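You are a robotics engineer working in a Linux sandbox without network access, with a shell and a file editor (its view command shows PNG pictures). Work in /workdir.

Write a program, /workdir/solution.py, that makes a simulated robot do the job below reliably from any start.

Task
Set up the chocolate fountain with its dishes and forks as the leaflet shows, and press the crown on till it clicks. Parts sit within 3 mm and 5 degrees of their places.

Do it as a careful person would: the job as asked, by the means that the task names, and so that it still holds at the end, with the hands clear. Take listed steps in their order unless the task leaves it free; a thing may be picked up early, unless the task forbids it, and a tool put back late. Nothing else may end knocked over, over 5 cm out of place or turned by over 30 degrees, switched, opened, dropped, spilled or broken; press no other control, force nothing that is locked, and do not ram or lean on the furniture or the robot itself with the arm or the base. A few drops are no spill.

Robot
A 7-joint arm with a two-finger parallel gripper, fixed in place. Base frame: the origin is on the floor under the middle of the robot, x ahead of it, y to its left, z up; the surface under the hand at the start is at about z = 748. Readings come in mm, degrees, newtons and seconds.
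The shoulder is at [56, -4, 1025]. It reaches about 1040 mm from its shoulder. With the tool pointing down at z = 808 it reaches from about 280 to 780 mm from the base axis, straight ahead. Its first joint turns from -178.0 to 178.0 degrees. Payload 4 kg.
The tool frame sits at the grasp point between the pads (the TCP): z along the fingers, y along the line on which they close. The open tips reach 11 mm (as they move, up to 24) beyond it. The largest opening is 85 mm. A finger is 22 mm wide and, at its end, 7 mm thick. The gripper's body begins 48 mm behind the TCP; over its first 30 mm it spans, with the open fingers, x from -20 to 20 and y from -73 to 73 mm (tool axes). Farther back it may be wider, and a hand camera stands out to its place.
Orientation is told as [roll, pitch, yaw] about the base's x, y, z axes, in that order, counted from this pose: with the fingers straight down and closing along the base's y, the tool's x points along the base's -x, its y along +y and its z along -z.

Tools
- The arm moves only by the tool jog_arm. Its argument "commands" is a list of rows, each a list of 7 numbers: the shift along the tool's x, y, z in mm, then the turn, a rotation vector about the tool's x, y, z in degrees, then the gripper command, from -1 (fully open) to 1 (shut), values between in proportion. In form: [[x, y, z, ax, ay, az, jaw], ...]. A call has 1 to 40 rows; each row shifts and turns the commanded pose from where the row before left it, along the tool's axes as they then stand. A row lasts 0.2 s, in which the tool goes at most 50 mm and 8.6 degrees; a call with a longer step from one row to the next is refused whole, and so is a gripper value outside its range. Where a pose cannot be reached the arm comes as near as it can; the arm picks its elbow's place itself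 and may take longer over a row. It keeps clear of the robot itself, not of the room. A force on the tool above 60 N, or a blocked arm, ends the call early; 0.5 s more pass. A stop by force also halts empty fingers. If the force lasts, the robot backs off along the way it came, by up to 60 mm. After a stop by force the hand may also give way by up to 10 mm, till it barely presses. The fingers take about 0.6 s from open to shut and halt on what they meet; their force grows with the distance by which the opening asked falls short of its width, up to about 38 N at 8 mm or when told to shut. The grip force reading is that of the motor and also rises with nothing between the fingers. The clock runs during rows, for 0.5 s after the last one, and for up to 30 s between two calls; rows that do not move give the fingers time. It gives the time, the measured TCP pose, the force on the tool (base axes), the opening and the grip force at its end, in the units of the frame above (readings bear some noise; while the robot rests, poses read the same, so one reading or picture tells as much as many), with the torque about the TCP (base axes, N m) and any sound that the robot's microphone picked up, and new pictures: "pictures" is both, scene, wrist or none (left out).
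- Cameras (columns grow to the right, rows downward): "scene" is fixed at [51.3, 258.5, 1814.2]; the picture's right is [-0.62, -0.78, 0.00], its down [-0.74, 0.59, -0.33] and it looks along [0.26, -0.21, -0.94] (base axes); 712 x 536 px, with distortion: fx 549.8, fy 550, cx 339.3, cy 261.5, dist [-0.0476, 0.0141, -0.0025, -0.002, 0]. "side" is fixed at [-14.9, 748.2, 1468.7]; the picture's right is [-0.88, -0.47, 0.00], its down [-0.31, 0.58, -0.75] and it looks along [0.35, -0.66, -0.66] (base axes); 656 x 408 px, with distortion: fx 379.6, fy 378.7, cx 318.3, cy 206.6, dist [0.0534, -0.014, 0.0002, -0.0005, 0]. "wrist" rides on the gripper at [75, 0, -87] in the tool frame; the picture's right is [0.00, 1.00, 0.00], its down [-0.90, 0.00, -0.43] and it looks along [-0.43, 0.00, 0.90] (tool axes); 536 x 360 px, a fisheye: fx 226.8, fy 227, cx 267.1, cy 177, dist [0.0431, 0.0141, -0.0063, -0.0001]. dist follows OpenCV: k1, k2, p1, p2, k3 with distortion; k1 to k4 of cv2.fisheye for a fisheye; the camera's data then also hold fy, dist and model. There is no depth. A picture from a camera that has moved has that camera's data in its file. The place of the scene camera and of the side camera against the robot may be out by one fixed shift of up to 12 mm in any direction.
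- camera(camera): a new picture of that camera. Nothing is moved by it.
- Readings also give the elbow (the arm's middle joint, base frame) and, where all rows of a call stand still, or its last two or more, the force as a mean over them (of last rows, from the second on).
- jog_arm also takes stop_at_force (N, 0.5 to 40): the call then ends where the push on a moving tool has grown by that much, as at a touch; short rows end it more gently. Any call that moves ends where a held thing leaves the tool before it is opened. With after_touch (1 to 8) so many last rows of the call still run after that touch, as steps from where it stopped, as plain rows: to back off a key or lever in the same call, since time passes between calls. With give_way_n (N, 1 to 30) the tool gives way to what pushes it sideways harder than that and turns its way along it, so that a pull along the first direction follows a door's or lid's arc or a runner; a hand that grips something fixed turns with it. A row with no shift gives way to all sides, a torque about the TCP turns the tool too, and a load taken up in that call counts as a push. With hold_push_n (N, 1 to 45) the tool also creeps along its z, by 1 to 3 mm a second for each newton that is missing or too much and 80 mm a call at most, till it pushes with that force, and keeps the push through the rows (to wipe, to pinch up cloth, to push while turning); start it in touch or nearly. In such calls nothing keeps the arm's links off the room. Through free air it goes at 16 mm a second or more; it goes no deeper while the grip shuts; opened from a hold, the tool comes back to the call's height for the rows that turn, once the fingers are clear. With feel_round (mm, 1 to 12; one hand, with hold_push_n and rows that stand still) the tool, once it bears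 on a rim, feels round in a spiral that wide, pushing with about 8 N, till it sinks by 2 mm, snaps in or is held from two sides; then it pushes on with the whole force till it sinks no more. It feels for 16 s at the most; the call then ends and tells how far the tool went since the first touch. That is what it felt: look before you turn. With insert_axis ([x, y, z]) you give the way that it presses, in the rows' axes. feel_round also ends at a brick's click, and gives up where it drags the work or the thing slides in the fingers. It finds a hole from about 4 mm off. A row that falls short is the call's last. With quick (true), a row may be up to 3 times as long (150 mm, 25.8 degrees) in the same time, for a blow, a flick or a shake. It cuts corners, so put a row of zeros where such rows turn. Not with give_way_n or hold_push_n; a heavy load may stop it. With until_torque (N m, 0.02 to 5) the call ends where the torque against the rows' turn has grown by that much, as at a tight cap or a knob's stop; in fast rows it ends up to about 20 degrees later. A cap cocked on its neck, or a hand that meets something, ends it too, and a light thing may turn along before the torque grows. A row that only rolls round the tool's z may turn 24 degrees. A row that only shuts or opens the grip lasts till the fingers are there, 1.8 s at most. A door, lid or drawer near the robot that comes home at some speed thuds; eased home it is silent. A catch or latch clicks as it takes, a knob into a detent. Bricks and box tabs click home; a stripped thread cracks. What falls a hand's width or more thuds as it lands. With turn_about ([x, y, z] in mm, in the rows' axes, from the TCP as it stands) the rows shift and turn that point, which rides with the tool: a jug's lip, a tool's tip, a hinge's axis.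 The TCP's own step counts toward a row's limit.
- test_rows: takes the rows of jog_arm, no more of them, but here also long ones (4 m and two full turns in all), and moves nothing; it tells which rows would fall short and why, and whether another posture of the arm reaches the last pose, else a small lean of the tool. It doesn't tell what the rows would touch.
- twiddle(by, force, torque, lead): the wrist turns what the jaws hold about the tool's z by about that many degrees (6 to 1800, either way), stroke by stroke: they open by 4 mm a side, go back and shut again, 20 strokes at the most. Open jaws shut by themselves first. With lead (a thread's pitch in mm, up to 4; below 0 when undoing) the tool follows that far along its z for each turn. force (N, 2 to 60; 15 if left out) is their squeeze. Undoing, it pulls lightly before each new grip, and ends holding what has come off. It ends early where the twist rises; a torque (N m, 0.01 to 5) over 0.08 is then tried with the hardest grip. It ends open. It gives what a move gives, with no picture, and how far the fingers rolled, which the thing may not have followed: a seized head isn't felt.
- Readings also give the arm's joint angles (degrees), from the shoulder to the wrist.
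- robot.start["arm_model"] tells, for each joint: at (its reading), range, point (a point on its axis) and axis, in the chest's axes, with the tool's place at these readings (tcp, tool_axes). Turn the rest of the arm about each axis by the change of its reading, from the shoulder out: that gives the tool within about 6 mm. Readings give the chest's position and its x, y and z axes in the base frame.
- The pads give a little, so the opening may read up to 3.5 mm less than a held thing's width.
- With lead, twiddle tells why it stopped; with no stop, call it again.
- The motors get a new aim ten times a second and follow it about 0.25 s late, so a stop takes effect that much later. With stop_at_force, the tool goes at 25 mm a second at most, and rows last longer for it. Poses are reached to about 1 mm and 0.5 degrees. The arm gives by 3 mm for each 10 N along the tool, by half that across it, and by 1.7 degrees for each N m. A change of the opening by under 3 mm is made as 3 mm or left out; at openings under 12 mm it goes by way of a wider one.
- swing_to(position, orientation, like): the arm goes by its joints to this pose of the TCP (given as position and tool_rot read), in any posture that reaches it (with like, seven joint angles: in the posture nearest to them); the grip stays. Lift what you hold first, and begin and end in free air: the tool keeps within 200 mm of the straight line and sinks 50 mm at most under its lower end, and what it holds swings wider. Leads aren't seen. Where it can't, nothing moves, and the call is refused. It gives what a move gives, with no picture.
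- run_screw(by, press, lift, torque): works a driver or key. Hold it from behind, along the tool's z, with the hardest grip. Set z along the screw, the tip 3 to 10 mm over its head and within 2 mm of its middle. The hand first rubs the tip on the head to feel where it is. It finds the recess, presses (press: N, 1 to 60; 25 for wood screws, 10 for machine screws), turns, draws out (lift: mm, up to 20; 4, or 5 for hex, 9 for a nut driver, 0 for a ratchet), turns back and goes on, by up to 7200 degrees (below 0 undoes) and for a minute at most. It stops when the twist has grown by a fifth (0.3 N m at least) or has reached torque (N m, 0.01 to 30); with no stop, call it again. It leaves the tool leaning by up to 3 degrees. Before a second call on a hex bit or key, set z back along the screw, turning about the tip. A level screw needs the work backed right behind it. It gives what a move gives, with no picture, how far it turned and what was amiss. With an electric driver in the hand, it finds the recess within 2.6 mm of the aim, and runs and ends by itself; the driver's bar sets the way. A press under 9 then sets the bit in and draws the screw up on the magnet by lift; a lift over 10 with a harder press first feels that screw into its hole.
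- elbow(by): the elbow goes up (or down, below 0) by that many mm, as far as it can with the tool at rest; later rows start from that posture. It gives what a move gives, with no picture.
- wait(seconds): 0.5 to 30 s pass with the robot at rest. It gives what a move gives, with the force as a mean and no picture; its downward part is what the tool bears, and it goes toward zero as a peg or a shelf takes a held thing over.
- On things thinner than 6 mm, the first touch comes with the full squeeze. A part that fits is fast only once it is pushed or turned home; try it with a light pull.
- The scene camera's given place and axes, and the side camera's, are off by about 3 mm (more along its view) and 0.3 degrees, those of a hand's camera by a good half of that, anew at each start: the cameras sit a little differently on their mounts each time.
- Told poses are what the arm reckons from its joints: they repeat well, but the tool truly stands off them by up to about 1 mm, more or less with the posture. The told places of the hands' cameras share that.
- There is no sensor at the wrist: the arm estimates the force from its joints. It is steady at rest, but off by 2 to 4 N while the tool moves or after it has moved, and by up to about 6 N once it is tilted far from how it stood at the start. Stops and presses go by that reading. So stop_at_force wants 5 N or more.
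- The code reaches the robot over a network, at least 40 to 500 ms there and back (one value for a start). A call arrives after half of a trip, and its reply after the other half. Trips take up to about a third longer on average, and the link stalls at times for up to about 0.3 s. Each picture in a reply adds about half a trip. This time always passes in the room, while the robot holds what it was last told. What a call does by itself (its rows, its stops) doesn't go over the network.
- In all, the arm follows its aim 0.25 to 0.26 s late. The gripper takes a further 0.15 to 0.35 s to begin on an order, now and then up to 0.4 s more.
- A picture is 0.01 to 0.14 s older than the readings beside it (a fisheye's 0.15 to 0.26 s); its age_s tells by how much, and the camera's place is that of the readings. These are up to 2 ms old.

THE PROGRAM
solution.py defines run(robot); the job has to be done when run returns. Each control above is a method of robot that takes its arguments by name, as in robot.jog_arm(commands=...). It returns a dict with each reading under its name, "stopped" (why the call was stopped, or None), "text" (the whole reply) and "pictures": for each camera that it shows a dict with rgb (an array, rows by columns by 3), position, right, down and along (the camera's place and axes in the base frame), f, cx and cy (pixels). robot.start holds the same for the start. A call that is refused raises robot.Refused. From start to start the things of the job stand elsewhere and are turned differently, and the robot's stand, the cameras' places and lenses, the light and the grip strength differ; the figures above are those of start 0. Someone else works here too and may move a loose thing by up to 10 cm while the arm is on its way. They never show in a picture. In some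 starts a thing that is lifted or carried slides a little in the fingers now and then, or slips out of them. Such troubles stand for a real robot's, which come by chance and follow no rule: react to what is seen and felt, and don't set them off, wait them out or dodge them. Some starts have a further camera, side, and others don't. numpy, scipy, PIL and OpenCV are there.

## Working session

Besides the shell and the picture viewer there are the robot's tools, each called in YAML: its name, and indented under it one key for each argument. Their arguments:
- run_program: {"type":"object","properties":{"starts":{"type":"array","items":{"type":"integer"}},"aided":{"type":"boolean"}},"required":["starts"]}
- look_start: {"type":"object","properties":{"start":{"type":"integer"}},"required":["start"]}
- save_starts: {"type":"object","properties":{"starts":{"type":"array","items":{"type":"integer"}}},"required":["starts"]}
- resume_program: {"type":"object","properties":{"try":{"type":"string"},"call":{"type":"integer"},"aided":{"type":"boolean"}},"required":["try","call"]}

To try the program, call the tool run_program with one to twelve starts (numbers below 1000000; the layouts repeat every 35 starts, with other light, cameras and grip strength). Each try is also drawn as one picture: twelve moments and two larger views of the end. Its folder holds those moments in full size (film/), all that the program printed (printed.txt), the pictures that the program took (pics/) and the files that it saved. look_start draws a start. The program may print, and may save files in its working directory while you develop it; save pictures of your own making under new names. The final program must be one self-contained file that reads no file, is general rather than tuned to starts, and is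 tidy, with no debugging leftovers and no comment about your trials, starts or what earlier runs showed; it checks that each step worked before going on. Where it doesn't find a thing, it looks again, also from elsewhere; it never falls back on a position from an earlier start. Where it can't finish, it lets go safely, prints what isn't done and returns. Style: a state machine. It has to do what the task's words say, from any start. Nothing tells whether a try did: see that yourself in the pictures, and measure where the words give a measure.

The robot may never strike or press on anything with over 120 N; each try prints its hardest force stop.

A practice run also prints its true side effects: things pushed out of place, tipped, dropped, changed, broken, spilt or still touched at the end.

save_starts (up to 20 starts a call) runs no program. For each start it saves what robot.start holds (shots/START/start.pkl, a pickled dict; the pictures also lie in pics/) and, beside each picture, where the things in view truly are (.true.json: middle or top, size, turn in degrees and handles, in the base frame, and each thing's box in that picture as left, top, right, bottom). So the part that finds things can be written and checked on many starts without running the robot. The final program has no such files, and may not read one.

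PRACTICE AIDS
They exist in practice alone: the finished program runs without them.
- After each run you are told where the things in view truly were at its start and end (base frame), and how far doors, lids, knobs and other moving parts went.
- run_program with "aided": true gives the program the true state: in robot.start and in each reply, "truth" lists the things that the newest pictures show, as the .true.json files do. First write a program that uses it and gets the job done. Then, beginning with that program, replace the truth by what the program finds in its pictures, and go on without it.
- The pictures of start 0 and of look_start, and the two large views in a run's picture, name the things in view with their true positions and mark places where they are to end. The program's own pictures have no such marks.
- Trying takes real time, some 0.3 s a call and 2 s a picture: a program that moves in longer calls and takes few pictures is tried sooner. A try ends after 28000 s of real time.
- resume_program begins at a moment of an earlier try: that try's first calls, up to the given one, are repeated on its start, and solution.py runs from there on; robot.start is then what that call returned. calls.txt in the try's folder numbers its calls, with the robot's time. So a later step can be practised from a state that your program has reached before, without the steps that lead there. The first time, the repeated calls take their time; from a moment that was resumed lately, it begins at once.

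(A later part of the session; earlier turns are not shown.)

```bash
cd /workdir && cat src/p2_shapes.py
```

```text
# ---------------------------------------------------------------- what the things look like

def circle(radius, z, count):
    angles = (np.arange(count) + 0.5) * 2 * np.pi / count
    cos, sin = np.cos(angles), np.sin(angles)
    return np.column_stack([radius * cos, radius * sin, np.full(count, z)]), np.column_stack([-sin, cos, 0 * cos])


class RoundShape:
    """A solid of revolution.

    profile: (radius, height, edge, side) round its section; `edge` tells how plainly that corner
    shows as a ring, `side` how plainly the wall from there to the next corner shows in outline.
    """

    MARGIN = 50

    def __init__(self, profile):
        self.profile = np.array(profile, float)
        radii, heights = self.profile[:, 0], self.profile[:, 1]
        self.radius, self.height = radii.max(), heights.max()
        self.tips, self.slender = self.height > self.radius, self.height > 2 * self.radius
        self.middle = np.array([0, 0, (heights.min() + self.height) / 2])
        rise = np.diff(heights)
        rise[np.abs(rise) < 0.01] = 0.01
        self.slope = np.diff(radii) / rise
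        self.offset = radii[:-1] - self.slope * heights[:-1]
        self.low = np.minimum(heights[:-1], heights[:-1] + rise)
        self.high = np.maximum(heights[:-1], heights[:-1] + rise)
        self.hull = np.vstack([circle(radius, z, 16)[0] for radius, z in self.profile[:, :2]])
        section = np.ones((2 * int(self.height + 2 * self.MARGIN), 2 * int(self.radius + self.MARGIN)), np.uint8)
        cv2.fillPoly(section, [np.rint(2 * (self.profile[:, :2] + [0, self.MARGIN])).astype(np.int32)], 0)
        self.distances = cv2.distanceTransform(section, cv2.DIST_L2, 5) / 2
        self.thinning = 2 if self.radius > 15 else 1
        self.rings = []
        for radius, z, edge, _ in self.profile[self.profile[:, 2] > 0]:
            count = int(np.clip(1.6 * radius, 16, 56))
            self.rings.append((*circle(radius, z, count), np.full(count, edge * 2 * np.pi * radius / count)))

    def distance(self, points):
        """How near the points come to the solid, up to about MARGIN."""
        cells = np.column_stack([points[:, 2] + self.MARGIN, np.hypot(points[:, 0], points[:, 1])])
        rows, columns = np.clip(np.rint(2 * cells).astype(int), 0, np.array(self.distances.shape) - 1).T
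        return self.distances[rows, columns].min()

    def skin(self, index):
        """Points and outward normals on the surface between a corner and the next."""
        (r1, z1), (r2, z2) = self.profile[index:index + 2, :2]
        shares = (0.5,) if np.hypot(r2 - r1, z2 - z1) < 8 else (0.3, 0.65)
        points = np.vstack([circle(r1 + share * (r2 - r1), z1 + share * (z2 - z1), 12)[0] for share in shares])
        return points, unit((z2 - z1) * unit(points * [1, 1, 0]) - (r2 - r1) * UP)

    def resting(self, place, support, tilt, direction):
        """The pose with its middle over the place and its lowest point on the support."""
        pose = Pose.along(np.zeros(3), rotation(tilt * heading(direction + 90)) @ UP)
        x, y, _ = place - pose.world(self.middle)
        return Pose(np.array([x, y, support - pose.world(self.hull)[:, 2].min()]), pose.turn)

    def hides(self, points, eye):
        """Which of the points the solid covers, seen from the eye."""
        ray = unit(eye - points)
        z, dz = points[:, 2:], ray[:, 2:]
        radius, growth = self.offset + self.slope * z, self.slope * dz
        a = (ray[:, :2] ** 2).sum(1)[:, None] - growth ** 2 + 1e-12
        b = (points * ray)[:, :2].sum(1)[:, None] - radius * growth
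        c = (points[:, :2] ** 2).sum(1)[:, None] - radius ** 2
        root = b * b - a * c
        hidden = np.zeros(len(points), bool)
        for sign in (-1, 1):
            distance = (sign * np.sqrt(np.maximum(root, 0)) - b) / a
            level = z + distance * dz
            hidden |= ((root > 0) & (distance > 1.5) & (level >= self.low) & (level <= self.high)).any(1)
        return hidden

    def contours(self, eye):
        """Points, directions and weights of the edges that show from the eye."""
        pieces = list(self.rings)
        for (r1, z1, _, side), (r2, z2, _, _) in zip(self.profile[:-1], self.profile[1:]):
            if not side:
                continue
            cosine = (r1 + (r2 - r1) / (z2 - z1) * (eye[2] - z1)) / (np.hypot(*eye[:2]) + 1e-9)
            if abs(cosine) >= 1:
                continue
            length = np.hypot(r2 - r1, z2 - z1)
            count = int(length / 4) + 1
            for sign in (-1, 1):
                outward = heading(azimuth(eye) + sign * np.degrees(np.arccos(cosine)))
                first, line = (r1 + 0.02) * outward + z1 * UP, (r2 - r1) * outward + (z2 - z1) * UP
                points = first + np.outer((np.arange(count) + 0.5) / count, line)
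                pieces.append((points, np.tile(unit(line), (count, 1)), np.full(count, side * length / count)))
        points, directions, weights = (np.concatenate(column) for column in zip(*pieces))
        shown = ~self.hides(points, eye)
        return points[shown], directions[shown], weights[shown]


def tier_shape(rim, bore, collar, top):
    neck = top - 14
    return RoundShape([(rim, 0.8, 1, 0.5), (0.72 * rim, 0.55 * neck, 0, 0.5), (collar, neck, 0, 0.5),
                       (collar, top, 0.7, 0), (bore, top, 1.5, 0), (bore, neck - 2.5, 0.4, 0), (rim - 2, 0, 0, 0)])


BASIN = RoundShape([(5, 3.5, 1.5, 0), (5, 0, 0, 0), (49, 0, 0, 0.7), (69.4, 30, 1, 0), (46.8, 3.5, 0.4, 0),
                    (26, 3.5, 0, 0), (26, 21, 0.7, 0), (20.9, 20, 1, 0), (20.9, 3.5, 0, 0), (5, 3.5, 0, 0)])
AUGER = RoundShape([(0, 0, 0, 0), (7.8, 0, 1, 1), (7.8, 118, 0, 0), (4, 118, 0, 1), (4, 130, 1, 0), (0, 130, 0, 0)])
TOWER = RoundShape([(8.5, 0, 0.5, 0), (20.5, 0, 1, 1), (20.5, 47, 0.7, 0), (17.8, 47, 0, 1), (17.8, 77, 0.6, 0),
                    (15.3, 77, 0, 1), (15.3, 107, 0.7, 0), (12.8, 107, 0, 1), (12.8, 137, 1, 0),
                    (8.5, 137, 1.5, 0), (8.5, 0, 0, 0)])
LARGE_TIER = tier_shape(60, 18.1, 22.2, 33)
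MIDDLE_TIER = tier_shape(49, 15.6, 19.6, 29.6)
SMALL_TIER = tier_shape(38, 13.1, 17.0, 26.5)
CROWN = RoundShape([(13, 0, 0, 0), (17, 0, 0.7, 1), (17, 13, 0, 1), (21, 24, 1, 0), (15, 13, 0.6, 0),
                    (8.5, 13, 1.5, 0), (8.5, 9, 0, 0), (13, 9, 0, 0), (13, 0, 0, 0)])
DISH = RoundShape([(0, 0, 0, 0), (21.7, 0, 0.7, 1), (24.2, 37, 1, 0), (21.1, 37, 1, 0), (21, 34, 0, 0), (0, 39, 0, 0)])
FORK = RoundShape([(1.5, 0, 0, 0), (1.5, 54, 0, 0), (6.4, 54, 1, 1), (6.4, 101, 1, 0), (0, 102, 0, 0)])
LYING_AUGER = RoundShape([(0, 0, 0, 0), (7.8, 0, 1, 1.5), (7.8, 20, 0.7, 0), (4.2, 20, 0, 0.7), (4.2, 123, 0, 1),
                          (2.5, 130, 1.5, 0), (0, 130, 0, 0)])
LYING_FORK = RoundShape([(1.5, 8, 0, 0.6), (1.5, 54, 0, 0), (6.4, 54, 1, 1), (6.4, 101, 1, 0), (0, 102, 0, 0)])
FORK_TUBE = RoundShape([(0, -3, 0, 0), (8.5, -3, 0, 0), (8.5, 54, 0, 0), (0, 54, 0, 0)])
AUGER_PEG = RoundShape([(0, 0, 0, 0), (4, 0, 0, 0), (4, 20, 0, 0), (0, 20, 0, 0)])


class TrayShape:
    """The fountain's base with its tray; the origin is on the table under the fountain's axis."""

    TOP = 16.0
    CORNERS = np.array([(82, 130, TOP), (-162, 130, TOP), (-162, -130, TOP), (82, -130, TOP)])
    HOLDERS = {"green": (22, 108), "blue": (-52, 108), "orange": (22, -108), "purple": (-52, -108)}
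    RECESSES = {"strawberry": (-126, 96), "marshmallow": (-126, 32), "banana": (-126, -32), "fudge": (-126, -96)}
    DRUM = RoundShape([(0, TOP, 0, 0), (67.6, TOP, 1, 0), (56, 60, 0, 0), (52.3, 60, 0.4, 0), (52.3, 56, 0, 0),
                       (4, 56, 0, 0), (4, 76, 0, 0), (0, 76, 0, 0)])
    HOLDER = RoundShape([(8.8, TOP, 0, 0), (8.8, 52.5, 1.5, 0), (8.8, 71, 1.5, 0), (4, 70.5, 2, 0), (4, TOP, 0, 0)])
    RECESS = RoundShape([(22.5, TOP, 0.7, 0), (22.5, 8, 0, 0)])
    middle = np.array([-40, 0, 40.0])
    thinning = 5

    def __init__(self):
        self.members = [(self.DRUM, np.zeros(3))]
        self.members += [(self.HOLDER, np.array([x, y, 0.0])) for x, y in self.HOLDERS.values()]
        self.members += [(self.RECESS, np.array([x, y, 0.0])) for x, y in self.RECESSES.values()]

    def contours(self, eye):
        pieces = []
        for shape, place in self.members:
            points, directions, weights = shape.contours(eye - place)
            pieces.append((points + place, directions, weights))
        for first, last in zip(self.CORNERS, np.roll(self.CORNERS, 1, 0)):
            points = np.linspace(first, last, 26)[1:-1]
            pieces.append((points, np.tile(unit(last - first), (24, 1)), np.full(24, 4.0)))
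        points, directions, weights = (np.concatenate(column) for column in zip(*pieces))
        shown = ~self.DRUM.hides(points, eye)
        return points[shown], directions[shown], weights[shown]


TRAY = TrayShape()


def hand_blocks(opening):
    """The fingers, their links and the palm as blocks: eight corners each, in the tool frame."""
    half, tip = opening / 2, fingertip_reach(opening)
    sections = [(11, [(half, tip), (half + 7.5, tip), (half + 7.5, tip - 38), (half, tip - 38)]),
                (13.5, [(half + 7, tip - 20), (half + 26, tip - 48), (half + 24, tip - 58), (half + 2, tip - 44)]),
                (19.5, [(half + 3, tip - 42), (half + 14, tip - 42), (20, -84), (6, -78)]),
                (10, [(half + 18, tip - 46), (half + 31, tip - 48), (half / 3 + 60, -88), (half / 3 + 46, -88)]),
                (30, [(0, -59), (38, -63), (42, -110), (0, -110)])]
    return np.array([[(x, side * y, z) for x in (-depth, depth) for y, z in section]
                     for depth, section in sections for side in (-1, 1)])


def hand_points(opening):
    """Points all over the hand, the wrist and the camera, in the tool frame."""
    camera = np.array([(x, y, z) for y in (-23, 23) for x, z in ((55, -66), (100, -72), (100, -120), (55, -120))])
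    points = [circle(46, z, 24)[0] for z in range(-110, -330, -14)]
    for block in [*hand_blocks(opening), camera]:
        near, far = block[:4], block[4:]
        rim = [np.linspace(a, b, int(np.linalg.norm(a - b) / 9) + 2) for a, b in zip(near, np.roll(near, 1, 0))]
        points += [np.vstack(rim) + share * (far[0] - near[0]) for share in (0, 0.25, 0.5, 0.75, 1)]
    return np.vstack(points)


# ---------------------------------------------------------------- the parts

@dataclass(frozen=True)
class Tint:
    """A range of colours: hue in degrees, saturation and brightness from 0 to 1."""
    hue: float
    hue_spread: float
    saturation: tuple
    brightness: tuple = (0.1, 1.0)

    def likeness(self, hsv):
        def within(value, low, high, margin):
            return np.clip(1 + np.minimum(value - low, high - value) / margin, 0, 1)

        return (within(wrapped(hsv[..., 0] - self.hue), -self.hue_spread, self.hue_spread, 0.5 * self.hue_spread)
                * within(hsv[..., 1], *self.saturation, 0.08) * within(hsv[..., 2], *self.brightness, 0.1))


@dataclass(eq=False)
class Part:
    name: str
    shape: RoundShape
    tints: dict                # colour of the surface that begins at each of these profile corners
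    seat: tuple                # where its foot ends, in the tray's frame
    entry: float               # height of its foot when it starts onto its seat
    grip_band: tuple           # the pads stay above the first height and bear round the second
    grip_width: float
    leans: tuple               # the hand's lean against its axis: best, least, most
    resting_tilt: float = 0.0  # how it leans when it lies over a mat's edge
    stand: RoundShape = None   # what it comes on, if it does not stand by itself
    lying: RoundShape = None   # its outline when it lies on its side, if that is another
    centred_on: str = None

    def __post_init__(self):
        self.patches = [(tint, *self.shape.skin(index)) for index, tint in self.tints.items()]

    @property
    def in_fountain(self):
        return self.seat[:2] == (0, 0)

    @property
    def seat_tolerance(self):
        """How far above its seat a touch still means that the part is home."""
        return {BASIN: 3.0, FORK: 15.0}.get(self.shape, min((self.entry - self.seat[2]) / 2, 6.0))

    def outline(self, pose):
        return self.lying if self.lying and pose.tilt > 45 else self.shape

    def hold(self, lean):
        """Its pose in the tool frame when it is gripped with the hand at this lean.

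        Gripped from the side, it has the pads' leading corner pass its axis by less than its radius.
        """
        x, turn = -np.clip(lean / 6, -6, 6), hand_axes(0, lean).T
        sin, cos = abs(turn[0, 2]), -turn[2, 2]
        height = self.grip_band[0] + (11 - abs(x)) * sin
        origin = np.array([x, 0, fingertip_reach(self.grip_width)]) - height * turn[:, 2]
        if abs(lean) > 50:
            passing = max(17 * cos, -5 * cos) - min(self.grip_width / 2 - 1.5, 10)
            origin += passing * np.sign(lean) * turn[:, 0]
        return Pose(origin, turn)


STEEL = Tint(0, 180, (0, 0.4), (0, 1))
DISH_TINTS = {"fudge": (Tint(24, 9, (0.3, 1)), Tint(33, 7, (0.45, 0.88), (0.25, 1))),
              "banana": (Tint(52, 14, (0.3, 1)), Tint(58, 22, (0.08, 0.4), (0.5, 1))),
              "marshmallow": (Tint(-25, 35, (0.1, 0.45), (0.3, 1)), Tint(0, 180, (0, 0.14), (0.5, 1))),
              "strawberry": (Tint(0, 11, (0.4, 1)), Tint(1, 9, (0.65, 1)))}
FORK_TINTS = {"green": Tint(124, 28, (0.28, 1)), "blue": Tint(218, 13, (0.4, 1)),
              "orange": Tint(28, 13, (0.5, 1), (0.45, 1)), "purple": Tint(276, 30, (0.28, 1))}

PARTS = [
    Part("basin", BASIN, {3: STEEL}, (0, 0, 56), 78, (6, 15), 52, (30, 15, 40)),
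    Part("auger", AUGER, {1: Tint(0, 180, (0, 0.25), (0.4, 1))}, (0, 0, 60), 80, (96, 110), 15, (10, -10, 65),
         stand=AUGER_PEG, lying=LYING_AUGER),
    Part("tower", TOWER, {7: STEEL, 8: STEEL}, (0, 0, 60), 192, (110, 124), 25.3, (15, -10, 35), centred_on="basin"),
    Part("large tier", LARGE_TIER, {0: STEEL}, (0, 0, 90), 198, (20.5, 28), 44.5, (35, 35, 45), 9, centred_on="tower"),
    Part("middle tier", MIDDLE_TIER, {0: STEEL}, (0, 0, 123), 198, (17.5, 25), 39, (25, 15, 45), 9, centred_on="tower"),
    Part("small tier", SMALL_TIER, {0: STEEL}, (0, 0, 156), 198, (14.5, 22), 33.8, (25, 5, 45), 9, centred_on="tower"),
    Part("crown", CROWN, {3: STEEL}, (0, 0, 189), 198, (5, 23), 39, (10, -30, 40), 23, centred_on="tower"),
    *(Part(f"{food} dish", DISH, {0: wall, 1: wall, 2: wall, 4: filling}, (*TRAY.RECESSES[food], 8), 17, (16, 35), 48,
           (5, -35, 35), 22) for food, (wall, filling) in DISH_TINTS.items()),
    *(Part(f"{colour} fork", FORK, {2: tint}, (*TRAY.HOLDERS[colour], 16), 71, (70, 86), 12.8, (5, -10, 65),
           stand=FORK_TUBE, lying=LYING_FORK) for colour, tint in FORK_TINTS.items()),
]
PART_NAMED = {part.name: part for part in PARTS}
```

```bash
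cd /workdir && cat src/p3_vision.py
```

```text
# ---------------------------------------------------------------- seeing

class View:
    """A wrist picture with its camera, its edges and a mask of where the room shows in it."""

    DIRECTIONS = 12

    def __init__(self, picture, tool, opening, mount):
        self.tool, self.opening = tool, opening
        left, _, right = np.linalg.svd(np.array([picture["right"], picture["down"], picture["along"]]).T)
        self.told = Pose(np.array(picture["position"], float), left @ right)
        self.focal = np.array([picture["f"], picture.get("fy", picture["f"])])
        self.centre = np.array([picture["cx"], picture["cy"]])
        self.distortion = np.array(picture["dist"], float)
        self.rgb = cv2.GaussianBlur(picture["rgb"].astype(np.float32), (0, 0), 0.7)
        self.size = np.array(self.rgb.shape[1::-1])
        red, green, blue = np.moveaxis(self.rgb / 255, 2, 0)
        channels = np.dstack([(red + green + blue) / 3, red - green, blue - (red + green) / 2])
        gain = 0.5 / np.sqrt(cv2.GaussianBlur(channels[..., 0], (0, 0), 5)[..., None] + 0.03)
        self.slope_x = gain * cv2.Scharr(channels, -1, 1, 0, scale=1 / 32)
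        self.slope_y = gain * cv2.Scharr(channels, -1, 0, 1, scale=1 / 32)
        self.hsv = cv2.cvtColor(self.rgb / 255, cv2.COLOR_RGB2HSV)
        self.edge_maps, self.tint_maps = None, {}
        self.remount(mount)

    def remount(self, mount):
        """Corrects the camera's told place by the mount's shift and turn, and masks the hand."""
        self.camera = self.told.carrying(Pose(mount[:3], rotation(mount[3:])))
        self.mask = np.zeros(self.rgb.shape[:2], np.uint8)
        cv2.circle(self.mask, self.centre.astype(int).tolist(), int(self.size[0] * 0.47), 1, -1)
        self.mask[:3] = self.mask[-3:] = 0
        for block in hand_blocks(self.opening):
            self.cover(self.tool.world((block[:, None] + block).reshape(-1, 3) / 2))

    def cover(self, points):
        """Masks a convex thing that stands in the way."""
        outline = cv2.convexHull(self.project(points).round().astype(np.int32))
        cv2.fillConvexPoly(self.mask, outline, 0)
        cv2.polylines(self.mask, [outline], True, 0, 2)

    def behind(self, solids):
        """This view with the solids masked, for looking at what lies round them."""
        view = copy.copy(self)
        view.mask, view.edge_maps, view.tint_maps = self.mask.copy(), None, {}
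        for shape, pose in solids:
            view.cover(pose.world(shape.hull))
        return view

    def project(self, points, camera=None):
        local = (camera or self.camera).local(points)
        off_axis = np.hypot(local[..., 0], local[..., 1]) + 1e-9
        angle = np.minimum(np.arctan2(off_axis, local[..., 2]), 1.6)
        scale = angle * np.polyval([*self.distortion[::-1], 1], angle * angle) / off_axis
        return local[..., :2] * scale[..., None] * self.focal + self.centre

    def point_at_height(self, pixel, z):
        flat = (pixel - self.centre) / self.focal
        radius = np.linalg.norm(flat) + 1e-9
        angles = np.linspace(0, 1.5, 200)
        angle = np.interp(radius, angles * np.polyval([*self.distortion[::-1], 1], angles ** 2), angles)
        ray = self.camera.turn @ [*(flat / radius * np.sin(angle)), np.cos(angle)]
        return self.camera.origin + ray * (z - self.camera.origin[2]) / min(ray[2], -0.05)

    def cells(self, pixels):
        cells = np.clip(np.rint(pixels).astype(int), 0, self.size - 1)
        return cells[..., 1], cells[..., 0]

    def shows(self, pixels):
        return self.mask[self.cells(pixels)] > 0

    def outline(self, shape, pose):
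        """Points of the shape's edges, with their pixels, their normals in the picture and weights."""
        points, directions, weights = shape.contours(pose.local(self.camera.origin))
        points, directions = pose.world(points), directions @ pose.turn.T
        pixels = self.project(points)
        along = self.project(points + 0.1 * directions) - pixels
        weights = weights * np.linalg.norm(np.cross(directions, unit(points - self.camera.origin)), axis=1)
        return points, pixels, unit(along[:, ::-1] * [1, -1]), weights

    @staticmethod
    def plainness(contrast):
        contrast = np.maximum(contrast - 0.003, 0)
        return contrast / (contrast + 0.012)

    def edges_across(self, pixels, normals, reach):
        """Offsets along the normals, and for each pixel how plain an edge lies at each offset."""
        offsets = np.arange(-reach, reach + 0.01, 0.25)
        spots = (pixels[:, None] + normals[:, None] * offsets[:, None]).astype(np.float32)
        dx, dy = (cv2.remap(slope, spots, None, cv2.INTER_CUBIC) for slope in (self.slope_x, self.slope_y))
        nx, ny = normals[:, 0, None, None], normals[:, 1, None, None]
        step, skew = np.linalg.norm(dx * nx + dy * ny, axis=2), np.linalg.norm(dy * nx - dx * ny, axis=2)
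        peak = (step >= np.roll(step, 1, 1)) & (step > np.roll(step, -1, 1)) & self.shows(spots)
        peak[:, [0, -1]] = False
        return offsets, peak * self.plainness(step - 1.3 * skew)

    def tinted(self, tint):
        if tint not in self.tint_maps:
            self.tint_maps[tint] = np.where(self.mask > 0, tint.likeness(self.hsv), 0.6)
        return self.tint_maps[tint]

    def nearby_edges(self):
        """For each direction of the normal, a map of how plain an edge lies within two pixels."""
        if self.edge_maps is None:
            xx, yy = (self.slope_x ** 2).sum(2), (self.slope_y ** 2).sum(2)
            xy = (self.slope_x * self.slope_y).sum(2)
            angle, contrast = np.arctan2(2 * xy, xx - yy) / 2, np.sqrt(np.hypot(xx - yy, 2 * xy))
            rows, columns = np.indices(angle.shape, np.float32)
            ahead, behind = (cv2.remap(contrast, columns + sign * np.cos(angle), rows + sign * np.sin(angle),
                                       cv2.INTER_LINEAR) for sign in (1, -1))
            edges = self.plainness(contrast) * (contrast >= np.maximum(ahead, behind)) * self.mask
            maps = []
            for direction in np.arange(self.DIRECTIONS) * np.pi / self.DIRECTIONS:
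                aligned = edges * np.clip(6 * np.abs(np.cos(angle - direction)) - 5, 0, 1).astype(np.float32)
                near = np.maximum(cv2.dilate(aligned, np.ones((3, 3))), 0.6 * cv2.dilate(aligned, np.ones((5, 5))))
                maps.append(np.where(self.mask > 0, near, UNSEEN))
            self.edge_maps = np.array(maps, np.float32)
        return self.edge_maps


UNSEEN = 0.25
RANDOM = np.random.default_rng(0)


def edge_rates(view, points, pixels, normals, pivot, freedom):
    """How many pixels each edge moves along its normal for each row of `freedom`."""
    shifts = freedom[:, None, :3] + np.cross(np.radians(freedom[:, None, 3:]), points - pivot)
    return ((view.project(points + 0.01 * shifts) - pixels) * normals).sum(2).T * 100


def blurred(edges, width):
    """Spreads each edge over about `width` pixels to either side."""
    spread = edges.copy()
    for shift in range(1, int(9 * width)):
        weight = np.exp(-0.5 * (shift / 4 / width) ** 2)
        spread[:, shift:] = np.maximum(spread[:, shift:], weight * edges[:, :-shift])
        spread[:, :-shift] = np.maximum(spread[:, :-shift], weight * edges[:, shift:])
    return spread


def agreement(shape, pose, views):
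    """The share of the shape's edges that the views confirm, from 0 to 1."""
    scores = []
    for view in views:
        points, pixels, normals, weights = view.outline(shape, pose)
        offsets, edges = view.edges_across(pixels, normals, 2.5)
        tolerance = np.maximum(0.8, 0.55 * view.focal[0] / np.linalg.norm(points - view.camera.origin, axis=1))
        found = (edges * np.exp(-0.5 * (offsets / tolerance[:, None]) ** 2)).max(1)
        shown = view.shows(pixels)
        weights = np.where(shown, weights, 0.15 * weights)
        scores.append((weights @ np.where(shown, found, UNSEEN), weights.sum()))
    return float(np.divide(*np.sum(scores, 0)))


def fit(shape, pose, views, freedom, pivot=None):
    """The pose near the given one at which the shape's edges lie best on those of the views.

    Each row of `freedom` is a shift and a turn by which the pose is likely to be off.
    """
    local_pivot = shape.middle if pivot is None else pivot
    total = np.zeros(len(freedom))
    for spread, width in ((1.0, 1.3), (0.5, 0.9), (0.2, 0.6)):
        pivot = pose.world(local_pivot)
        tables = []
        for view in views:
            points, pixels, normals, weights = view.outline(shape, pose)
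            offsets, edges = view.edges_across(pixels, normals, 12)
            edges = np.where(view.shows(pixels)[:, None], blurred(edges, width), 0)
            tables.append((edge_rates(view, points, pixels, normals, pivot, freedom), edges * weights[:, None],
                           weights * view.shows(pixels)))
        rates, edges, weights = (np.concatenate(column) for column in zip(*tables))
        best, cloud = np.zeros(len(freedom)), spread * np.eye(len(freedom))
        for count in (900, 300, 300, 200):
            trials = best + RANDOM.normal(size=(count, len(freedom))) @ cloud
            trials[0] = best
            cells = np.clip(np.rint((trials @ rates.T - offsets[0]) * 4).astype(int), 0, len(offsets) - 1)
            scores = edges[np.arange(len(edges)), cells].sum(1) / (weights.sum() + 1e-9)
            scores -= 0.006 * ((total + trials) ** 2).sum(1)
            elite = trials[np.argsort(-scores)[:16]]
            best, cloud = elite[0], 0.8 * np.linalg.cholesky(np.cov(elite.T) + 1e-6 * np.eye(len(freedom))).T
        total += best
        pose = pose.moved(best @ freedom, pivot)
    for _ in range(2):
        pivot = pose.world(local_pivot)
        matches = [(view, *matched_edges(view, shape, pose)) for view in views]
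        rates = np.vstack([edge_rates(view, *match[:3], pivot, freedom) for view, *match in matches])
        step = weighted_step(rates, *(np.concatenate([match[i] for match in matches]) for i in (4, 5)), total)
        total += step
        pose = pose.moved(step @ freedom, pivot)
    return pose


def matched_edges(view, shape, pose):
    """The shape's edge points, their pixels and normals, how far off the picture's edges lie, and weights."""
    points, pixels, normals, _ = view.outline(shape, pose)
    offsets, edges = view.edges_across(pixels, normals, 2.5)
    edges = edges / (1 + (offsets / 0.7) ** 2)
    return points, pixels, normals, offsets[edges.argmax(1)], edges.max(1) * view.shows(pixels)


def weighted_step(rates, misses, weights, so_far):
    """A least-squares step that is drawn toward undoing `so_far`, all in units of the likely error."""
    weighted = rates.T * weights
    return np.linalg.solve(weighted @ rates + np.eye(len(so_far)), weighted @ misses - so_far)


def loose(pose, shift, tilt):
    """Freedom to shift in every direction and to tilt the axis."""
    return np.vstack([shift * np.eye(3, 6), tilt * np.hstack([np.zeros((2, 3)), pose.turn[:, :2].T])])


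def level(shift, rise, turn=0.0):
    """Freedom of a thing that stands upright."""
    return np.diag([shift, shift, rise, 0, 0, turn])[[0, 1, 2, 5] if turn else [0, 1, 2]]


TILE, TILE_STEP = 45.0, 3.0
TILE_SHIFTS = np.stack(np.meshgrid(*[np.arange(-21, 21.1, TILE_STEP)] * 2), -1).reshape(-1, 2)


def edge_scores(shape, pose, view):
    """How well the shape's edges are confirmed for each shift within a tile."""
    points, _, normals, weights = (column[::shape.thinning] for column in view.outline(shape, pose))
    bins = np.rint(np.arctan2(normals[:, 1], normals[:, 0]) / np.pi * view.DIRECTIONS).astype(int)
    return view.nearby_edges()[(bins % view.DIRECTIONS, *view.cells(slid(view, points)))] @ weights / weights.sum()


def colouring(part, pose, view, locate):
    """From 0.2 to 1: how much the picture has the part's colours where they should be."""
    found, total = 0.01, 0.01
    for tint, points, normals in part.patches:
        facing = (unit(pose.local(view.camera.origin) - points) * normals).sum(1)
        shown = facing > 0.05
        found = found + view.tinted(tint)[view.cells(locate(view, pose.world(points[shown])))] @ facing[shown]
        total += facing[shown].sum()
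    return np.clip(1.4 * found / total, 0.2, 1)


def ribbing(pose, view):
    """From 0.7 to 1.4: how much more plainly the auger's flights show than any pattern beside them."""
    axis = pose.world(np.outer(np.linspace(10, 112, 40), UP))
    aside = unit(np.cross(pose.axis, axis - view.camera.origin))
    along = unit(view.project(axis + pose.axis) - view.project(axis))
    pixels = view.project(axis + np.multiply.outer([-5, -2.5, 2.5, 5, -16, -13, 13, 16], aside))
    dx, dy = view.slope_x[view.cells(pixels)], view.slope_y[view.cells(pixels)]
    changes = np.linalg.norm([dx[:4] * along[:, :1] + dy[:4] * along[:, 1:], np.hypot(dx[4:], dy[4:])], axis=-1)
    inside, beside = np.where(view.shows(pixels).reshape(changes.shape), view.plainness(changes), 0.3).mean((1, 2))
    return np.clip(inside / (beside + 1e-9), 0.7, 1.4)


def likeness(part, pose, views):
    """How sure it is that the part is in this pose, from its edges and its looks."""
    colours = np.mean([colouring(part, pose, view, View.project) for view in views])
    pattern = np.mean([ribbing(pose, view) for view in views]) if part.shape is AUGER else 1
    return agreement(part.outline(pose), pose, views) * colours * pattern


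def best_of(results):
    """The (score, pose) with the highest score."""
    return max(results, key=lambda result: result[0], default=(0, None))


def best_shift(pose, scores):
    return scores.max(), pose.shifted([*TILE_SHIFTS[scores.argmax()], 0])


def slid(view, points):
    """Pixels of the points for each shift within a tile."""
    pixels = view.project(points)
    rates = (view.project(points + np.eye(3)[:2, None]) - pixels).reshape(2, -1)
    return pixels + (TILE_SHIFTS @ rates).reshape(len(TILE_SHIFTS), len(points), 2)


def tiles(centre, reach):
    steps = np.arange(-np.ceil(reach / TILE - 0.5), reach / TILE + 0.5) * TILE
    return [centre + [x, y, 0] for x in steps for y in steps if np.hypot(x, y) < reach + 0.6 * TILE]


def distinct(shape, guesses, count):
    """The best few of the scored poses that differ from each other."""
    chosen = []
    for _, pose in sorted(guesses, key=lambda guess: -guess[0]):
        twins = [other for other in chosen if np.linalg.norm(pose.world(shape.middle) - other.world(shape.middle)) < 14]
        if len(twins) < 5 and all(np.abs(pose.turn - other.turn).max() > 0.12 or abs(pose.origin[2] - other.origin[2]) > 5
                                  for other in twins):
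            chosen.append(pose)
            if len(chosen) == count:
                break
    return chosen


def clearest(views, point, count):
    """The views that show the point best."""
    def drawback(view):
        pixel = view.project(point)
        hidden = 1 - view.shows(pixel + 18 * circle(1, 0, 8)[0][:, :2]).mean()
        return np.linalg.norm(point - view.camera.origin) + 0.8 * np.linalg.norm(pixel - view.centre) + 600 * hidden

    return sorted(views, key=drawback)[:count]


def standing(part):
    """(support, tilt, direction) of a part that stands on the table or a mat, or leans over a mat's edge."""
    stances = [(TABLE_Z, 0, 0), (TABLE_Z + MAT_THICKNESS + 1, 0, 0)]
    if part.resting_tilt:
        stances += [(TABLE_Z, part.resting_tilt, direction) for direction in range(0, 360, 45)]
    return stances


def fallen(part):
    """(support, tilt, direction) of a part that has fallen over."""
    slender = part.shape.slender
    stances = [] if slender else [(TABLE_Z + 7, 180, 0)]
    if part.shape.tips:
        stances += [(TABLE_Z + 7, 88, direction) for direction in range(0, 360, 8 if slender else 20)]
    return stances


def propped(part):
    """(support, tilt, direction) of a part that has come to lie on or against another thing."""
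    if part.shape.slender:
        return [(TABLE_Z + 7, tilt, direction) for tilt in (76, 102) for direction in range(0, 360, 8)]
    slants = [(0, 0)] + [(tilt, direction) for tilt, step in ((17, 45), (35, 30)) for direction in range(0, 360, step)]
    return [(TABLE_Z + height, *slant) for height in (10, 27, 44, 61) for slant in slants]


def grounded(part, pose):
    """The pose at the very height of the table, a mat or a fork's tube, if the part stands or lies flat on one."""
    supports, height = (0, MAT_THICKNESS), pose.origin[2] - TABLE_Z
    if part.stand and abs(pose.tilt - 90) < 3:
        height = pose.world(part.grip_band[1] * UP)[2] - part.shape.radius - TABLE_Z
    elif pose.tilt >= 1:
        return pose
    elif part.shape is FORK:
        supports = (MAT_THICKNESS + 3,)
    return next((pose.shifted((support - height) * UP) for support in supports if abs(height - support) < 4.5), pose)


def measure(part, guess, views):
    """Fits the part near the guess, upright if that shows about as well; gives how sure that is, and the pose."""
    shape = part.outline(guess)
    pose = fit(shape, guess, views, loose(guess, 3, 6 if shape.height < 50 else 2.5))
    score = likeness(part, pose, views)
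    if pose.tilt < 8 or (not shape.slender and abs(pose.tilt - 90) > 60):
        freedom, favour = (level(1, 1.5), 0.04) if pose.tilt < 8 else (level(2.5, 2.5), 0)
        upright = fit(shape, Pose(pose.world(shape.middle) - shape.middle), views, freedom)
        upright_score = likeness(part, upright, views)
        if upright_score + favour > score:
            return upright_score, upright
    return score, pose


def scan_parts(parts, views, places, stances):
    """Scored guesses for parts of one shape, over a tile round each place."""
    shape, guesses = parts[0].shape, {part: [] for part in parts}
    for place in places:
        near = clearest(views, place + shape.middle, 2)
        for stance in stances:
            pose = shape.resting(place, *stance)
            edges = [edge_scores(parts[0].outline(pose), pose, view) for view in near]
            for part in parts:
                scores = np.mean([edge * colouring(part, pose, view, slid) for edge, view in zip(edges, near)], 0)
                guesses[part].append(best_shift(pose, scores * (1.06 if pose.tilt < 1 else 1)))
    return guesses


def pick_out(part, guesses, views, credit):
    """The score and pose of the best of the guesses; credit(part, pose) tells from 0 to 1 how credible a pose is."""
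    ranked = sorted(guesses, key=lambda guess: -guess[0])[:200]
    ranked = [(score * credit(part, pose), pose) for score, pose in ranked]
    results = []
    for guess in distinct(part.shape, [guess for guess in ranked if guess[0] > 0], 8):
        near = clearest(views, guess.world(part.shape.middle), 3)
        score, pose = measure(part, guess, near)
        shown = max(view.shows(view.outline(part.shape, pose)[1]).mean() for view in near)
        results.append((score * min(shown / 0.7, 1) * credit(part, pose), pose))
    return best_of(results)


class Imprint:
    """The edges of a part just as they show once it is gripped, to tell later whether it has slid."""

    def __init__(self, shape, pose, view):
        eye = pose.local(view.camera.origin)
        points, directions, weights = shape.contours(eye)
        _, pixels, normals, _ = view.outline(shape, pose)
        offsets, edges = view.edges_across(pixels, normals, 3.5)
        edges = edges * np.exp(-0.5 * (offsets / 2.5) ** 2)
        sideways = unit(np.cross(directions, points - eye))
        rates = ((view.project(pose.world(points + 0.1 * sideways)) - pixels) * normals).sum(1) * 10
        points = points + sideways * (offsets[edges.argmax(1)] / rates)[:, None]
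        plain = edges.max(1) > 0.1
        self.edges = points[plain], directions[plain], (weights * edges.max(1))[plain]

    def contours(self, eye):
        return self.edges


def fit_held(part, shape, hold, view, slide, shift, swing):
    """Fits a gripped part, which can only slide along its axis, shift along the pads and swing between them."""
    pose, closing = view.tool.carrying(hold), view.tool.turn[:, 1]
    sideways, none = np.cross(pose.axis, closing), np.zeros(3)
    freedom = np.block([[slide * pose.axis, none], [shift * sideways, none], [0.2 * closing, none],
                        [none, swing * closing], [none, 0.2 * swing * sideways]])
    pose = fit(shape, pose, [view], freedom, part.grip_band[1] * UP)
    return agreement(shape, pose, [view]), view.tool.relative(pose)


def measure_held(part, imprint, hold, view):
    """The part's pose in the tool frame, allowing that it has slid or swung between the pads.

    A slender part shows few edges, so it takes much better evidence to believe that it has swung.
    """
    pivot, slender = part.grip_band[1] * UP, part.shape.slender

    def merit(result):
        score, pose = result
        slid = np.linalg.norm(pose.world(pivot) - hold.world(pivot))
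        return score - 0.003 * slid - 0.006 * min(angle_between(pose.axis, hold.axis), 10)

    def moved(swings, shift, swing):
        guesses = [hold.moved(np.r_[-slide * hold.axis, 0, turn, 0], hold.world(pivot))
                   for slide in (-5, 0, 5, 10, 16) for turn in swings]
        return max((fit_held(part, imprint, guess, view, 2.5, shift, swing) for guess in guesses), key=merit)

    best = fit_held(part, imprint, hold, view, 0.4, 0.3, 0.2 if slender else 0.7)
    if slender:
        slid = moved([0], 0.4, 0.1)
        best = slid if merit(slid) > best[0] + 0.05 else best
    swung = moved([0, -7, 7, -18, 18], 1.75, 3.5)
    return swung if merit(swung) > best[0] + (0.25 if slender else 0.06) else best


def drum_spots(view):
    """Where on the table the larger patches of the fountain base's dark red lie."""
    hue, saturation, value = np.moveaxis(view.hsv, 2, 0)
    red = (np.abs(wrapped(hue - 345)) < 20) & (saturation > 0.45) & (value > 0.08) & (view.mask > 0)
    _, _, stats, middles = cv2.connectedComponentsWithStats(red.astype(np.uint8))
    largest = [i for i in 1 + np.argsort(-stats[1:, cv2.CC_STAT_AREA])[:2] if stats[i, cv2.CC_STAT_AREA] > 150]
    return [view.point_at_height(middles[i], TABLE_Z + 50) - 50 * UP for i in largest]


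def search_tray(views, places, yaws):
    poses = [Pose(place, rotation([0, 0, yaw])) for place in places for yaw in yaws]
    guesses = [best_shift(pose, sum(edge_scores(TRAY, pose, view) for view in views)) for pose in poses]
    fits = [fit(TRAY, guess, views, level(3, 2, 1.5)) for guess in distinct(TRAY, guesses, 3)]
    return best_of((agreement(TRAY, pose, views), pose) for pose in fits)


def calibrate(views, trays):
    """The tray's pose and the camera mount's error, from views that each have the tray fitted."""
    tray_freedom, mount_freedom = level(5, 0.5, 2), np.array([2, 2, 4, 0.2, 0.2, 0.2])
    start, state = Pose(np.array([*trays[0].origin[:2], TABLE_Z]), trays[0].turn), np.zeros(10)

    def unpack(state):
        return start.moved(state[:4] @ tray_freedom, start.origin), state[4:] * mount_freedom

    def misses(state):
        tray, mount = unpack(state)
        return np.concatenate([
            ((targets - view.project(tray.world(points), view.told.carrying(Pose(mount[:3], rotation(mount[3:])))))
             * normals).sum(1) for view, points, targets, normals, _ in matches])

    for _ in range(3):
        matches = []
        for view, tray in zip(views, trays):
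            points, pixels, normals, offsets, weights = matched_edges(view, TRAY, tray)
            matches.append((view, tray.local(points), pixels + offsets[:, None] * normals, normals, weights))
        for _ in range(2):
            miss = misses(state)
            rates = np.column_stack([(miss - misses(state + nudge)) * 100 for nudge in np.eye(10) / 100])
            state = state + weighted_step(rates, miss, 0.3 * np.concatenate([match[4] for match in matches]), state)
        tray, mount = unpack(state)
        trays = [tray] * len(views)
        for view in views:
            view.remount(mount)
    return tray, mount
```

```bash
cd /workdir && cat src/p4_plan.py
```

```text
# ---------------------------------------------------------------- what is where

class Table:
    """What is known of the things on the table."""

    # Boxes that the hand stays out of: beyond the table's ends, where chairs stand, and round the leaflet.
    KEEP_OUT = (((-135, 530, -50), (900, 900, 250)), ((-135, -900, -50), (900, -530, 250)),
                ((200, -260, 0), (600, 260, 240)))

    def __init__(self):
        self.frame = None  # the tray's pose as first seen, in which KEEP_OUT is given
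        self.tray = None
        self.loose = {}    # part: its pose where it was last seen
        self.placed = {}   # part: its pose in the tray's frame
        self.stands = {}   # part: the pose of the tube or peg that it came on
        self.spots = {}    # part: a flat place where it was seen standing
        self.misses = []   # (part, pose) for each time that the part was sought or taken there in vain
        self.handled = set()

    def note(self, part, pose):
        self.loose[part] = pose
        if pose.tilt < 1 and not self.over_tray(pose.origin, part.shape.radius):
            if part.stand:
                self.stands[part] = pose
            else:
                self.spots.setdefault(part, pose.origin)

    def over_tray(self, point, margin=0.0):
        x, y, _ = self.tray.local(point)
        low, high = TRAY.CORNERS.min(0) - margin, TRAY.CORNERS.max(0) + margin
        return low[0] < x < high[0] and low[1] < y < high[1]

    def seat(self, part):
        """Where the part is to end; a part that goes onto another is centred on that one."""
        place = np.array(part.seat, float)
        carrier = PART_NAMED.get(part.centred_on)
        if carrier in self.placed:
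            place[:2] = self.placed[carrier].world([0, 0, carrier.shape.height])[:2]
        return Pose(self.tray.world(place))

    def assembled(self, tray, without=None):
        return [(part.shape, tray.carrying(pose)) for part, pose in self.placed.items() if part is not without]

    def solids(self, without=None):
        return ([(shape, self.tray.carrying(Pose(place))) for shape, place in TRAY.members if shape is not TRAY.RECESS]
                + self.assembled(self.tray, without) + [(part.stand, pose) for part, pose in self.stands.items()]
                + [(part.shape, pose) for part, pose in self.loose.items() if part is not without])

    def clearance(self, points, without=None):
        """How near the points come to any known thing."""
        low, high, nearest = points.min(0), points.max(0), float(RoundShape.MARGIN)
        for shape, pose in self.solids(without):
            middle = pose.world(shape.middle)
            if np.linalg.norm(middle - np.clip(middle, low, high)) < np.hypot(shape.radius, shape.height / 2) + nearest:
                nearest = min(nearest, shape.distance(pose.local(points)))
        local = self.frame.local(points)
        return min(nearest, *(np.linalg.norm(local - np.clip(local, *box), axis=1).min() for box in self.KEEP_OUT))

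    def possible(self, part, pose):
        """Whether the part could be lying there: over the table, on something, and not inside another thing."""
        lowest = pose.world(part.shape.hull)[:, 2].min() - TABLE_Z
        middle = pose.world(part.shape.middle)
        x, y, _ = self.frame.local(middle)
        if abs(y) > 520 or x < -265 or (x > 135 and abs(y) < 240):
            return False
        least = 4 if self.over_tray(middle, -part.shape.radius) and not part.shape.slender else -6
        if not least < lowest < (205 if self.over_tray(middle) else 45):
            return False
        for shape, other in self.solids(part):
            if shape is part.stand or other.tilt > 45 or pose.tilt > 45 or lowest > 30:
                continue
            if (flat_distance(middle, other.world(shape.middle)) < 0.65 * (shape.radius + part.shape.radius)
                    and middle[2] < other.origin[2] + shape.height - 5):
                return False
        return True

    def doubts(self, part, pose=None):
        """How often the part has been sought in vain, in that pose or anywhere."""
        return sum(missed is part and (pose is None or np.linalg.norm(where.origin - pose.origin) < 15)
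                   for missed, where in self.misses)

    def trust(self, part, pose):
        return 0.8 ** self.doubts(part, pose)

    def credit(self, part, pose):
        """From 0 to 1: how credible the pose is; a part that the hand has not been at is hardly upside down."""
        unlikely = pose.tilt > 135 and part not in self.handled
        return self.possible(part, pose) * self.trust(part, pose) * (0.7 if unlikely else 1)


# ---------------------------------------------------------------- planning

@dataclass
class Plan:
    """How a part is taken, and the pose in which it is set down for a new grip, unless it goes to its seat."""
    lean: float
    spin: float
    opening: float
    rest: Pose = None


def tool_for(pose, spin, hold):
    """The tool's pose when the held part is in `pose`, with the hand turned by `spin` about the part's axis."""
    turn = pose.turn @ rotation([0, 0, spin]) @ hold.turn.T
    return Pose(pose.origin - turn @ hold.origin, turn)


def way_up(tool):
    """Upward, but along the pads' faces."""
    closing = tool.turn[:, 1]
    return unit(UP - closing * closing[2])


class Planner:
    """Chooses poses of the hand that the arm reaches and that keep clear of the things."""

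    SPINS = np.arange(-180, 180, 7.5)
    VIEW_CHANGES = sorted(product(range(0, 200, 20), (0, -10, 10, -20, 20, -35, 30), (0, -30, 30, -60, 60)),
                          key=lambda change: change[0] + 0.5 * abs(change[1]) + abs(change[2]))

    def __init__(self, model, table):
        self.model, self.table = model, table

    def awkwardness(self, tool):
        _, lean, roll = hand_angles(tool.turn)
        twist = self.model.twist(tool)
        if abs(twist) > 150 or abs(roll) > 35 or abs(lean) > 68:
            return np.inf
        return (twist / 70) ** 2 + (roll / 20) ** 2 + (max(abs(lean) - 35, 0) / 15) ** 2

    def tightness(self, part, tool, opening, floor, rise):
        """The cost of going down to the tool's pose with the fingers at this opening, and up again."""
        up = way_up(tool)
        opened, shut = (tool.world(hand_points(width)) for width in (opening, part.grip_width))
        if min(opened[:, 2].min(), shut[:, 2].min()) < floor + 0.5:
            return np.inf
        room = self.table.clearance(np.vstack([shut] + [opened + up * step for step in (0, 12, 25, 45, 70, 100)]), part)
        if room < 1.5 or not self.model.reaches(tool, tool.shifted(up * rise)):
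            return np.inf
        return (max(14 - room, 0) / 5) ** 2

    @staticmethod
    def cheapest(options, extra_cost):
        """The (cost, option) that is cheapest once its extra cost, which is slow to reckon, is added."""
        best = (np.inf, None)
        for cost, option in sorted(options, key=lambda item: item[0]):
            if cost >= best[0]:
                break
            best = min(best, (cost + extra_cost(option), option), key=lambda item: item[0])
        return best

    def release_opening(self, part):
        return part.grip_width + 10

    def placing(self, part, hold, rest=None):
        """The cost of putting the part, so held, on its seat or down in the rest pose, and the hand's spin for it."""
        target = rest or self.table.seat(part)
        floor = TABLE_Z + TRAY.TOP if rest is None else rest.world(part.shape.hull)[:, 2].min() - 1
        rise = max(part.entry - part.seat[2] + 20, 70) if rest is None else 70
        return self.cheapest(
            [(self.awkwardness(tool_for(target, spin, hold)), spin) for spin in self.SPINS],
            lambda spin: self.tightness(part, tool_for(target, spin, hold), self.release_opening(part), floor, rise))

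    def rests(self, part, lying):
        """Poses of the part at the free spots, upright or on its side."""
        shape, poses = part.shape, []
        for owner, spot in self.table.spots.items():
            if not lying and owner.shape.radius >= shape.radius:
                poses.append(Pose(spot))
            elif lying and owner.shape.radius >= 60:
                bearing = self.model.bearing(spot)
                poses += [shape.resting(spot - 35 * heading(bearing), spot[2], 90, bearing + turn)
                          for turn in (-90, 90, -135, 135, 180)]
        return [pose for pose in poses
                if self.table.clearance(pose.world(np.vstack([shape.hull, shape.middle])), part) > 12]

    def best_rest(self, part, hold, lying):
        """The cost, the spin and the pose for setting the part down, so held, where it can be gripped anew."""
        ways, next_hold = [(np.inf, None, None)], part.hold(55 if lying else part.leans[0])
        for rest in self.rests(part, lying):
            cost, spin = self.placing(part, hold, rest)
            if cost < min(way[0] for way in ways):
                ways.append((cost + self.placing(part, next_hold, rest)[0], spin, rest))
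        return min(ways, key=lambda way: way[0])

    def delivery(self, part, lean):
        """The cost of going on with the part held at this lean, and the pose in which it is set down, if any."""
        best, least, most = part.leans
        hold, ways = part.hold(lean), [(np.inf, None)]
        if least <= lean <= most:
            ways.append((((lean - best) / 15) ** 2 + self.placing(part, hold)[0], None))
        tilt = self.table.loose[part].tilt
        for lying, detour, helps in ((False, 12, tilt > 1 and not part.stand), (True, 40, tilt > 45 and part.shape.tips)):
            if helps and min(way[0] for way in ways) > detour:
                cost, _, rest = self.best_rest(part, hold, lying)
                ways.append((detour + cost, rest))
        return min(ways, key=lambda way: way[0])

    def taking(self, part, avoided):
        """The best plan for the part where it lies, unlike those to be avoided; None if there is none."""
        pose, deliveries, options = self.table.loose[part], {}, []
        floor = pose.world(part.shape.hull)[:, 2].min() - 1
        most = 65 if pose.tilt < 45 else 120
        for lean, spin in product(range(-most, most + 1, 5), self.SPINS):
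            cost = self.awkwardness(tool_for(pose, spin, part.hold(lean))) + min(((lean - part.leans[0]) / 15) ** 2, 12)
            cost += sum(6 for plan in avoided if abs(wrapped(plan.spin - spin)) < 20)
            options += [(cost + (8 - margin) / 3, Plan(lean, spin, min(part.grip_width + 2 * margin, 85)))
                        for margin in (8, 4.5)]

        def extra_cost(plan):
            tool = tool_for(pose, plan.spin, part.hold(plan.lean))
            cost = self.tightness(part, tool, plan.opening, floor, 110)
            if cost == np.inf:
                return cost
            if plan.lean not in deliveries:
                deliveries[plan.lean] = self.delivery(part, plan.lean)
            onward, plan.rest = deliveries[plan.lean]
            return cost + onward - min(((plan.lean - part.leans[0]) / 15) ** 2, 12)

        return self.cheapest(options, extra_cost)[1]

    def viewpoint(self, target, distance, side=0.0, twist=0.0, lean=15.0):
        """A tool pose that has the target near the picture's middle, `side` degrees to its right."""
        hand = hand_points(85)
        sight = unit(np.array([-0.36, np.tan(np.radians(side)), 0.93]))
        for farther, tilted, turned in self.VIEW_CHANGES:
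            turn = hand_axes(self.model.bearing(target) + twist + turned, lean + tilted)
            tool = Pose(target - turn @ ((distance + farther) * sight + CAMERA_IN_TOOL), turn)
            points = tool.world(hand)
            if points[:, 2].min() > TABLE_Z + 75 and self.table.clearance(points) > 20 and self.model.wrist_bent(tool):
                return tool
        return None

    def raised(self, pose, height):
        """The pose taken up to the height, and toward the middle of the arm's reach if need be."""
        if height <= pose.origin[2]:
            return pose
        inward = np.sign(500 - self.model.radius(pose.origin)) * heading(self.model.bearing(pose.origin))
        choices = (pose.at_height(height).shifted(step * inward) for step in range(0, 200, 15))
        return next((choice for choice in choices if self.model.reaches(choice)), pose.at_height(height))

    def route(self, start, end, points, lowest, easy):
        """The way up and round the column, and the way down to the end.

        The points (tool frame) go clear of things and above `lowest`; an easy way also keeps the wrist bent.
        """
        for height in min(start.origin[2], end.origin[2]) + np.arange(0, 330, 15):
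            first, last = self.raised(start, height), self.raised(end, height)
            arc = [first, *self.model.arc(first, last)]
            swept = np.vstack([pose.world(points) for pose in arc])
            if swept[:, 2].min() < lowest or self.table.clearance(swept) < 18:
                continue
            if not easy or height > TABLE_Z + 300 or all(self.model.wrist_bent(pose) for pose in arc[::2]):
                break
        up, down = ([self.raised(pose, level) for level in np.arange(pose.origin[2], height, 39)] for pose in (start, end))
        return up[1:] + arc, down[::-1]
```

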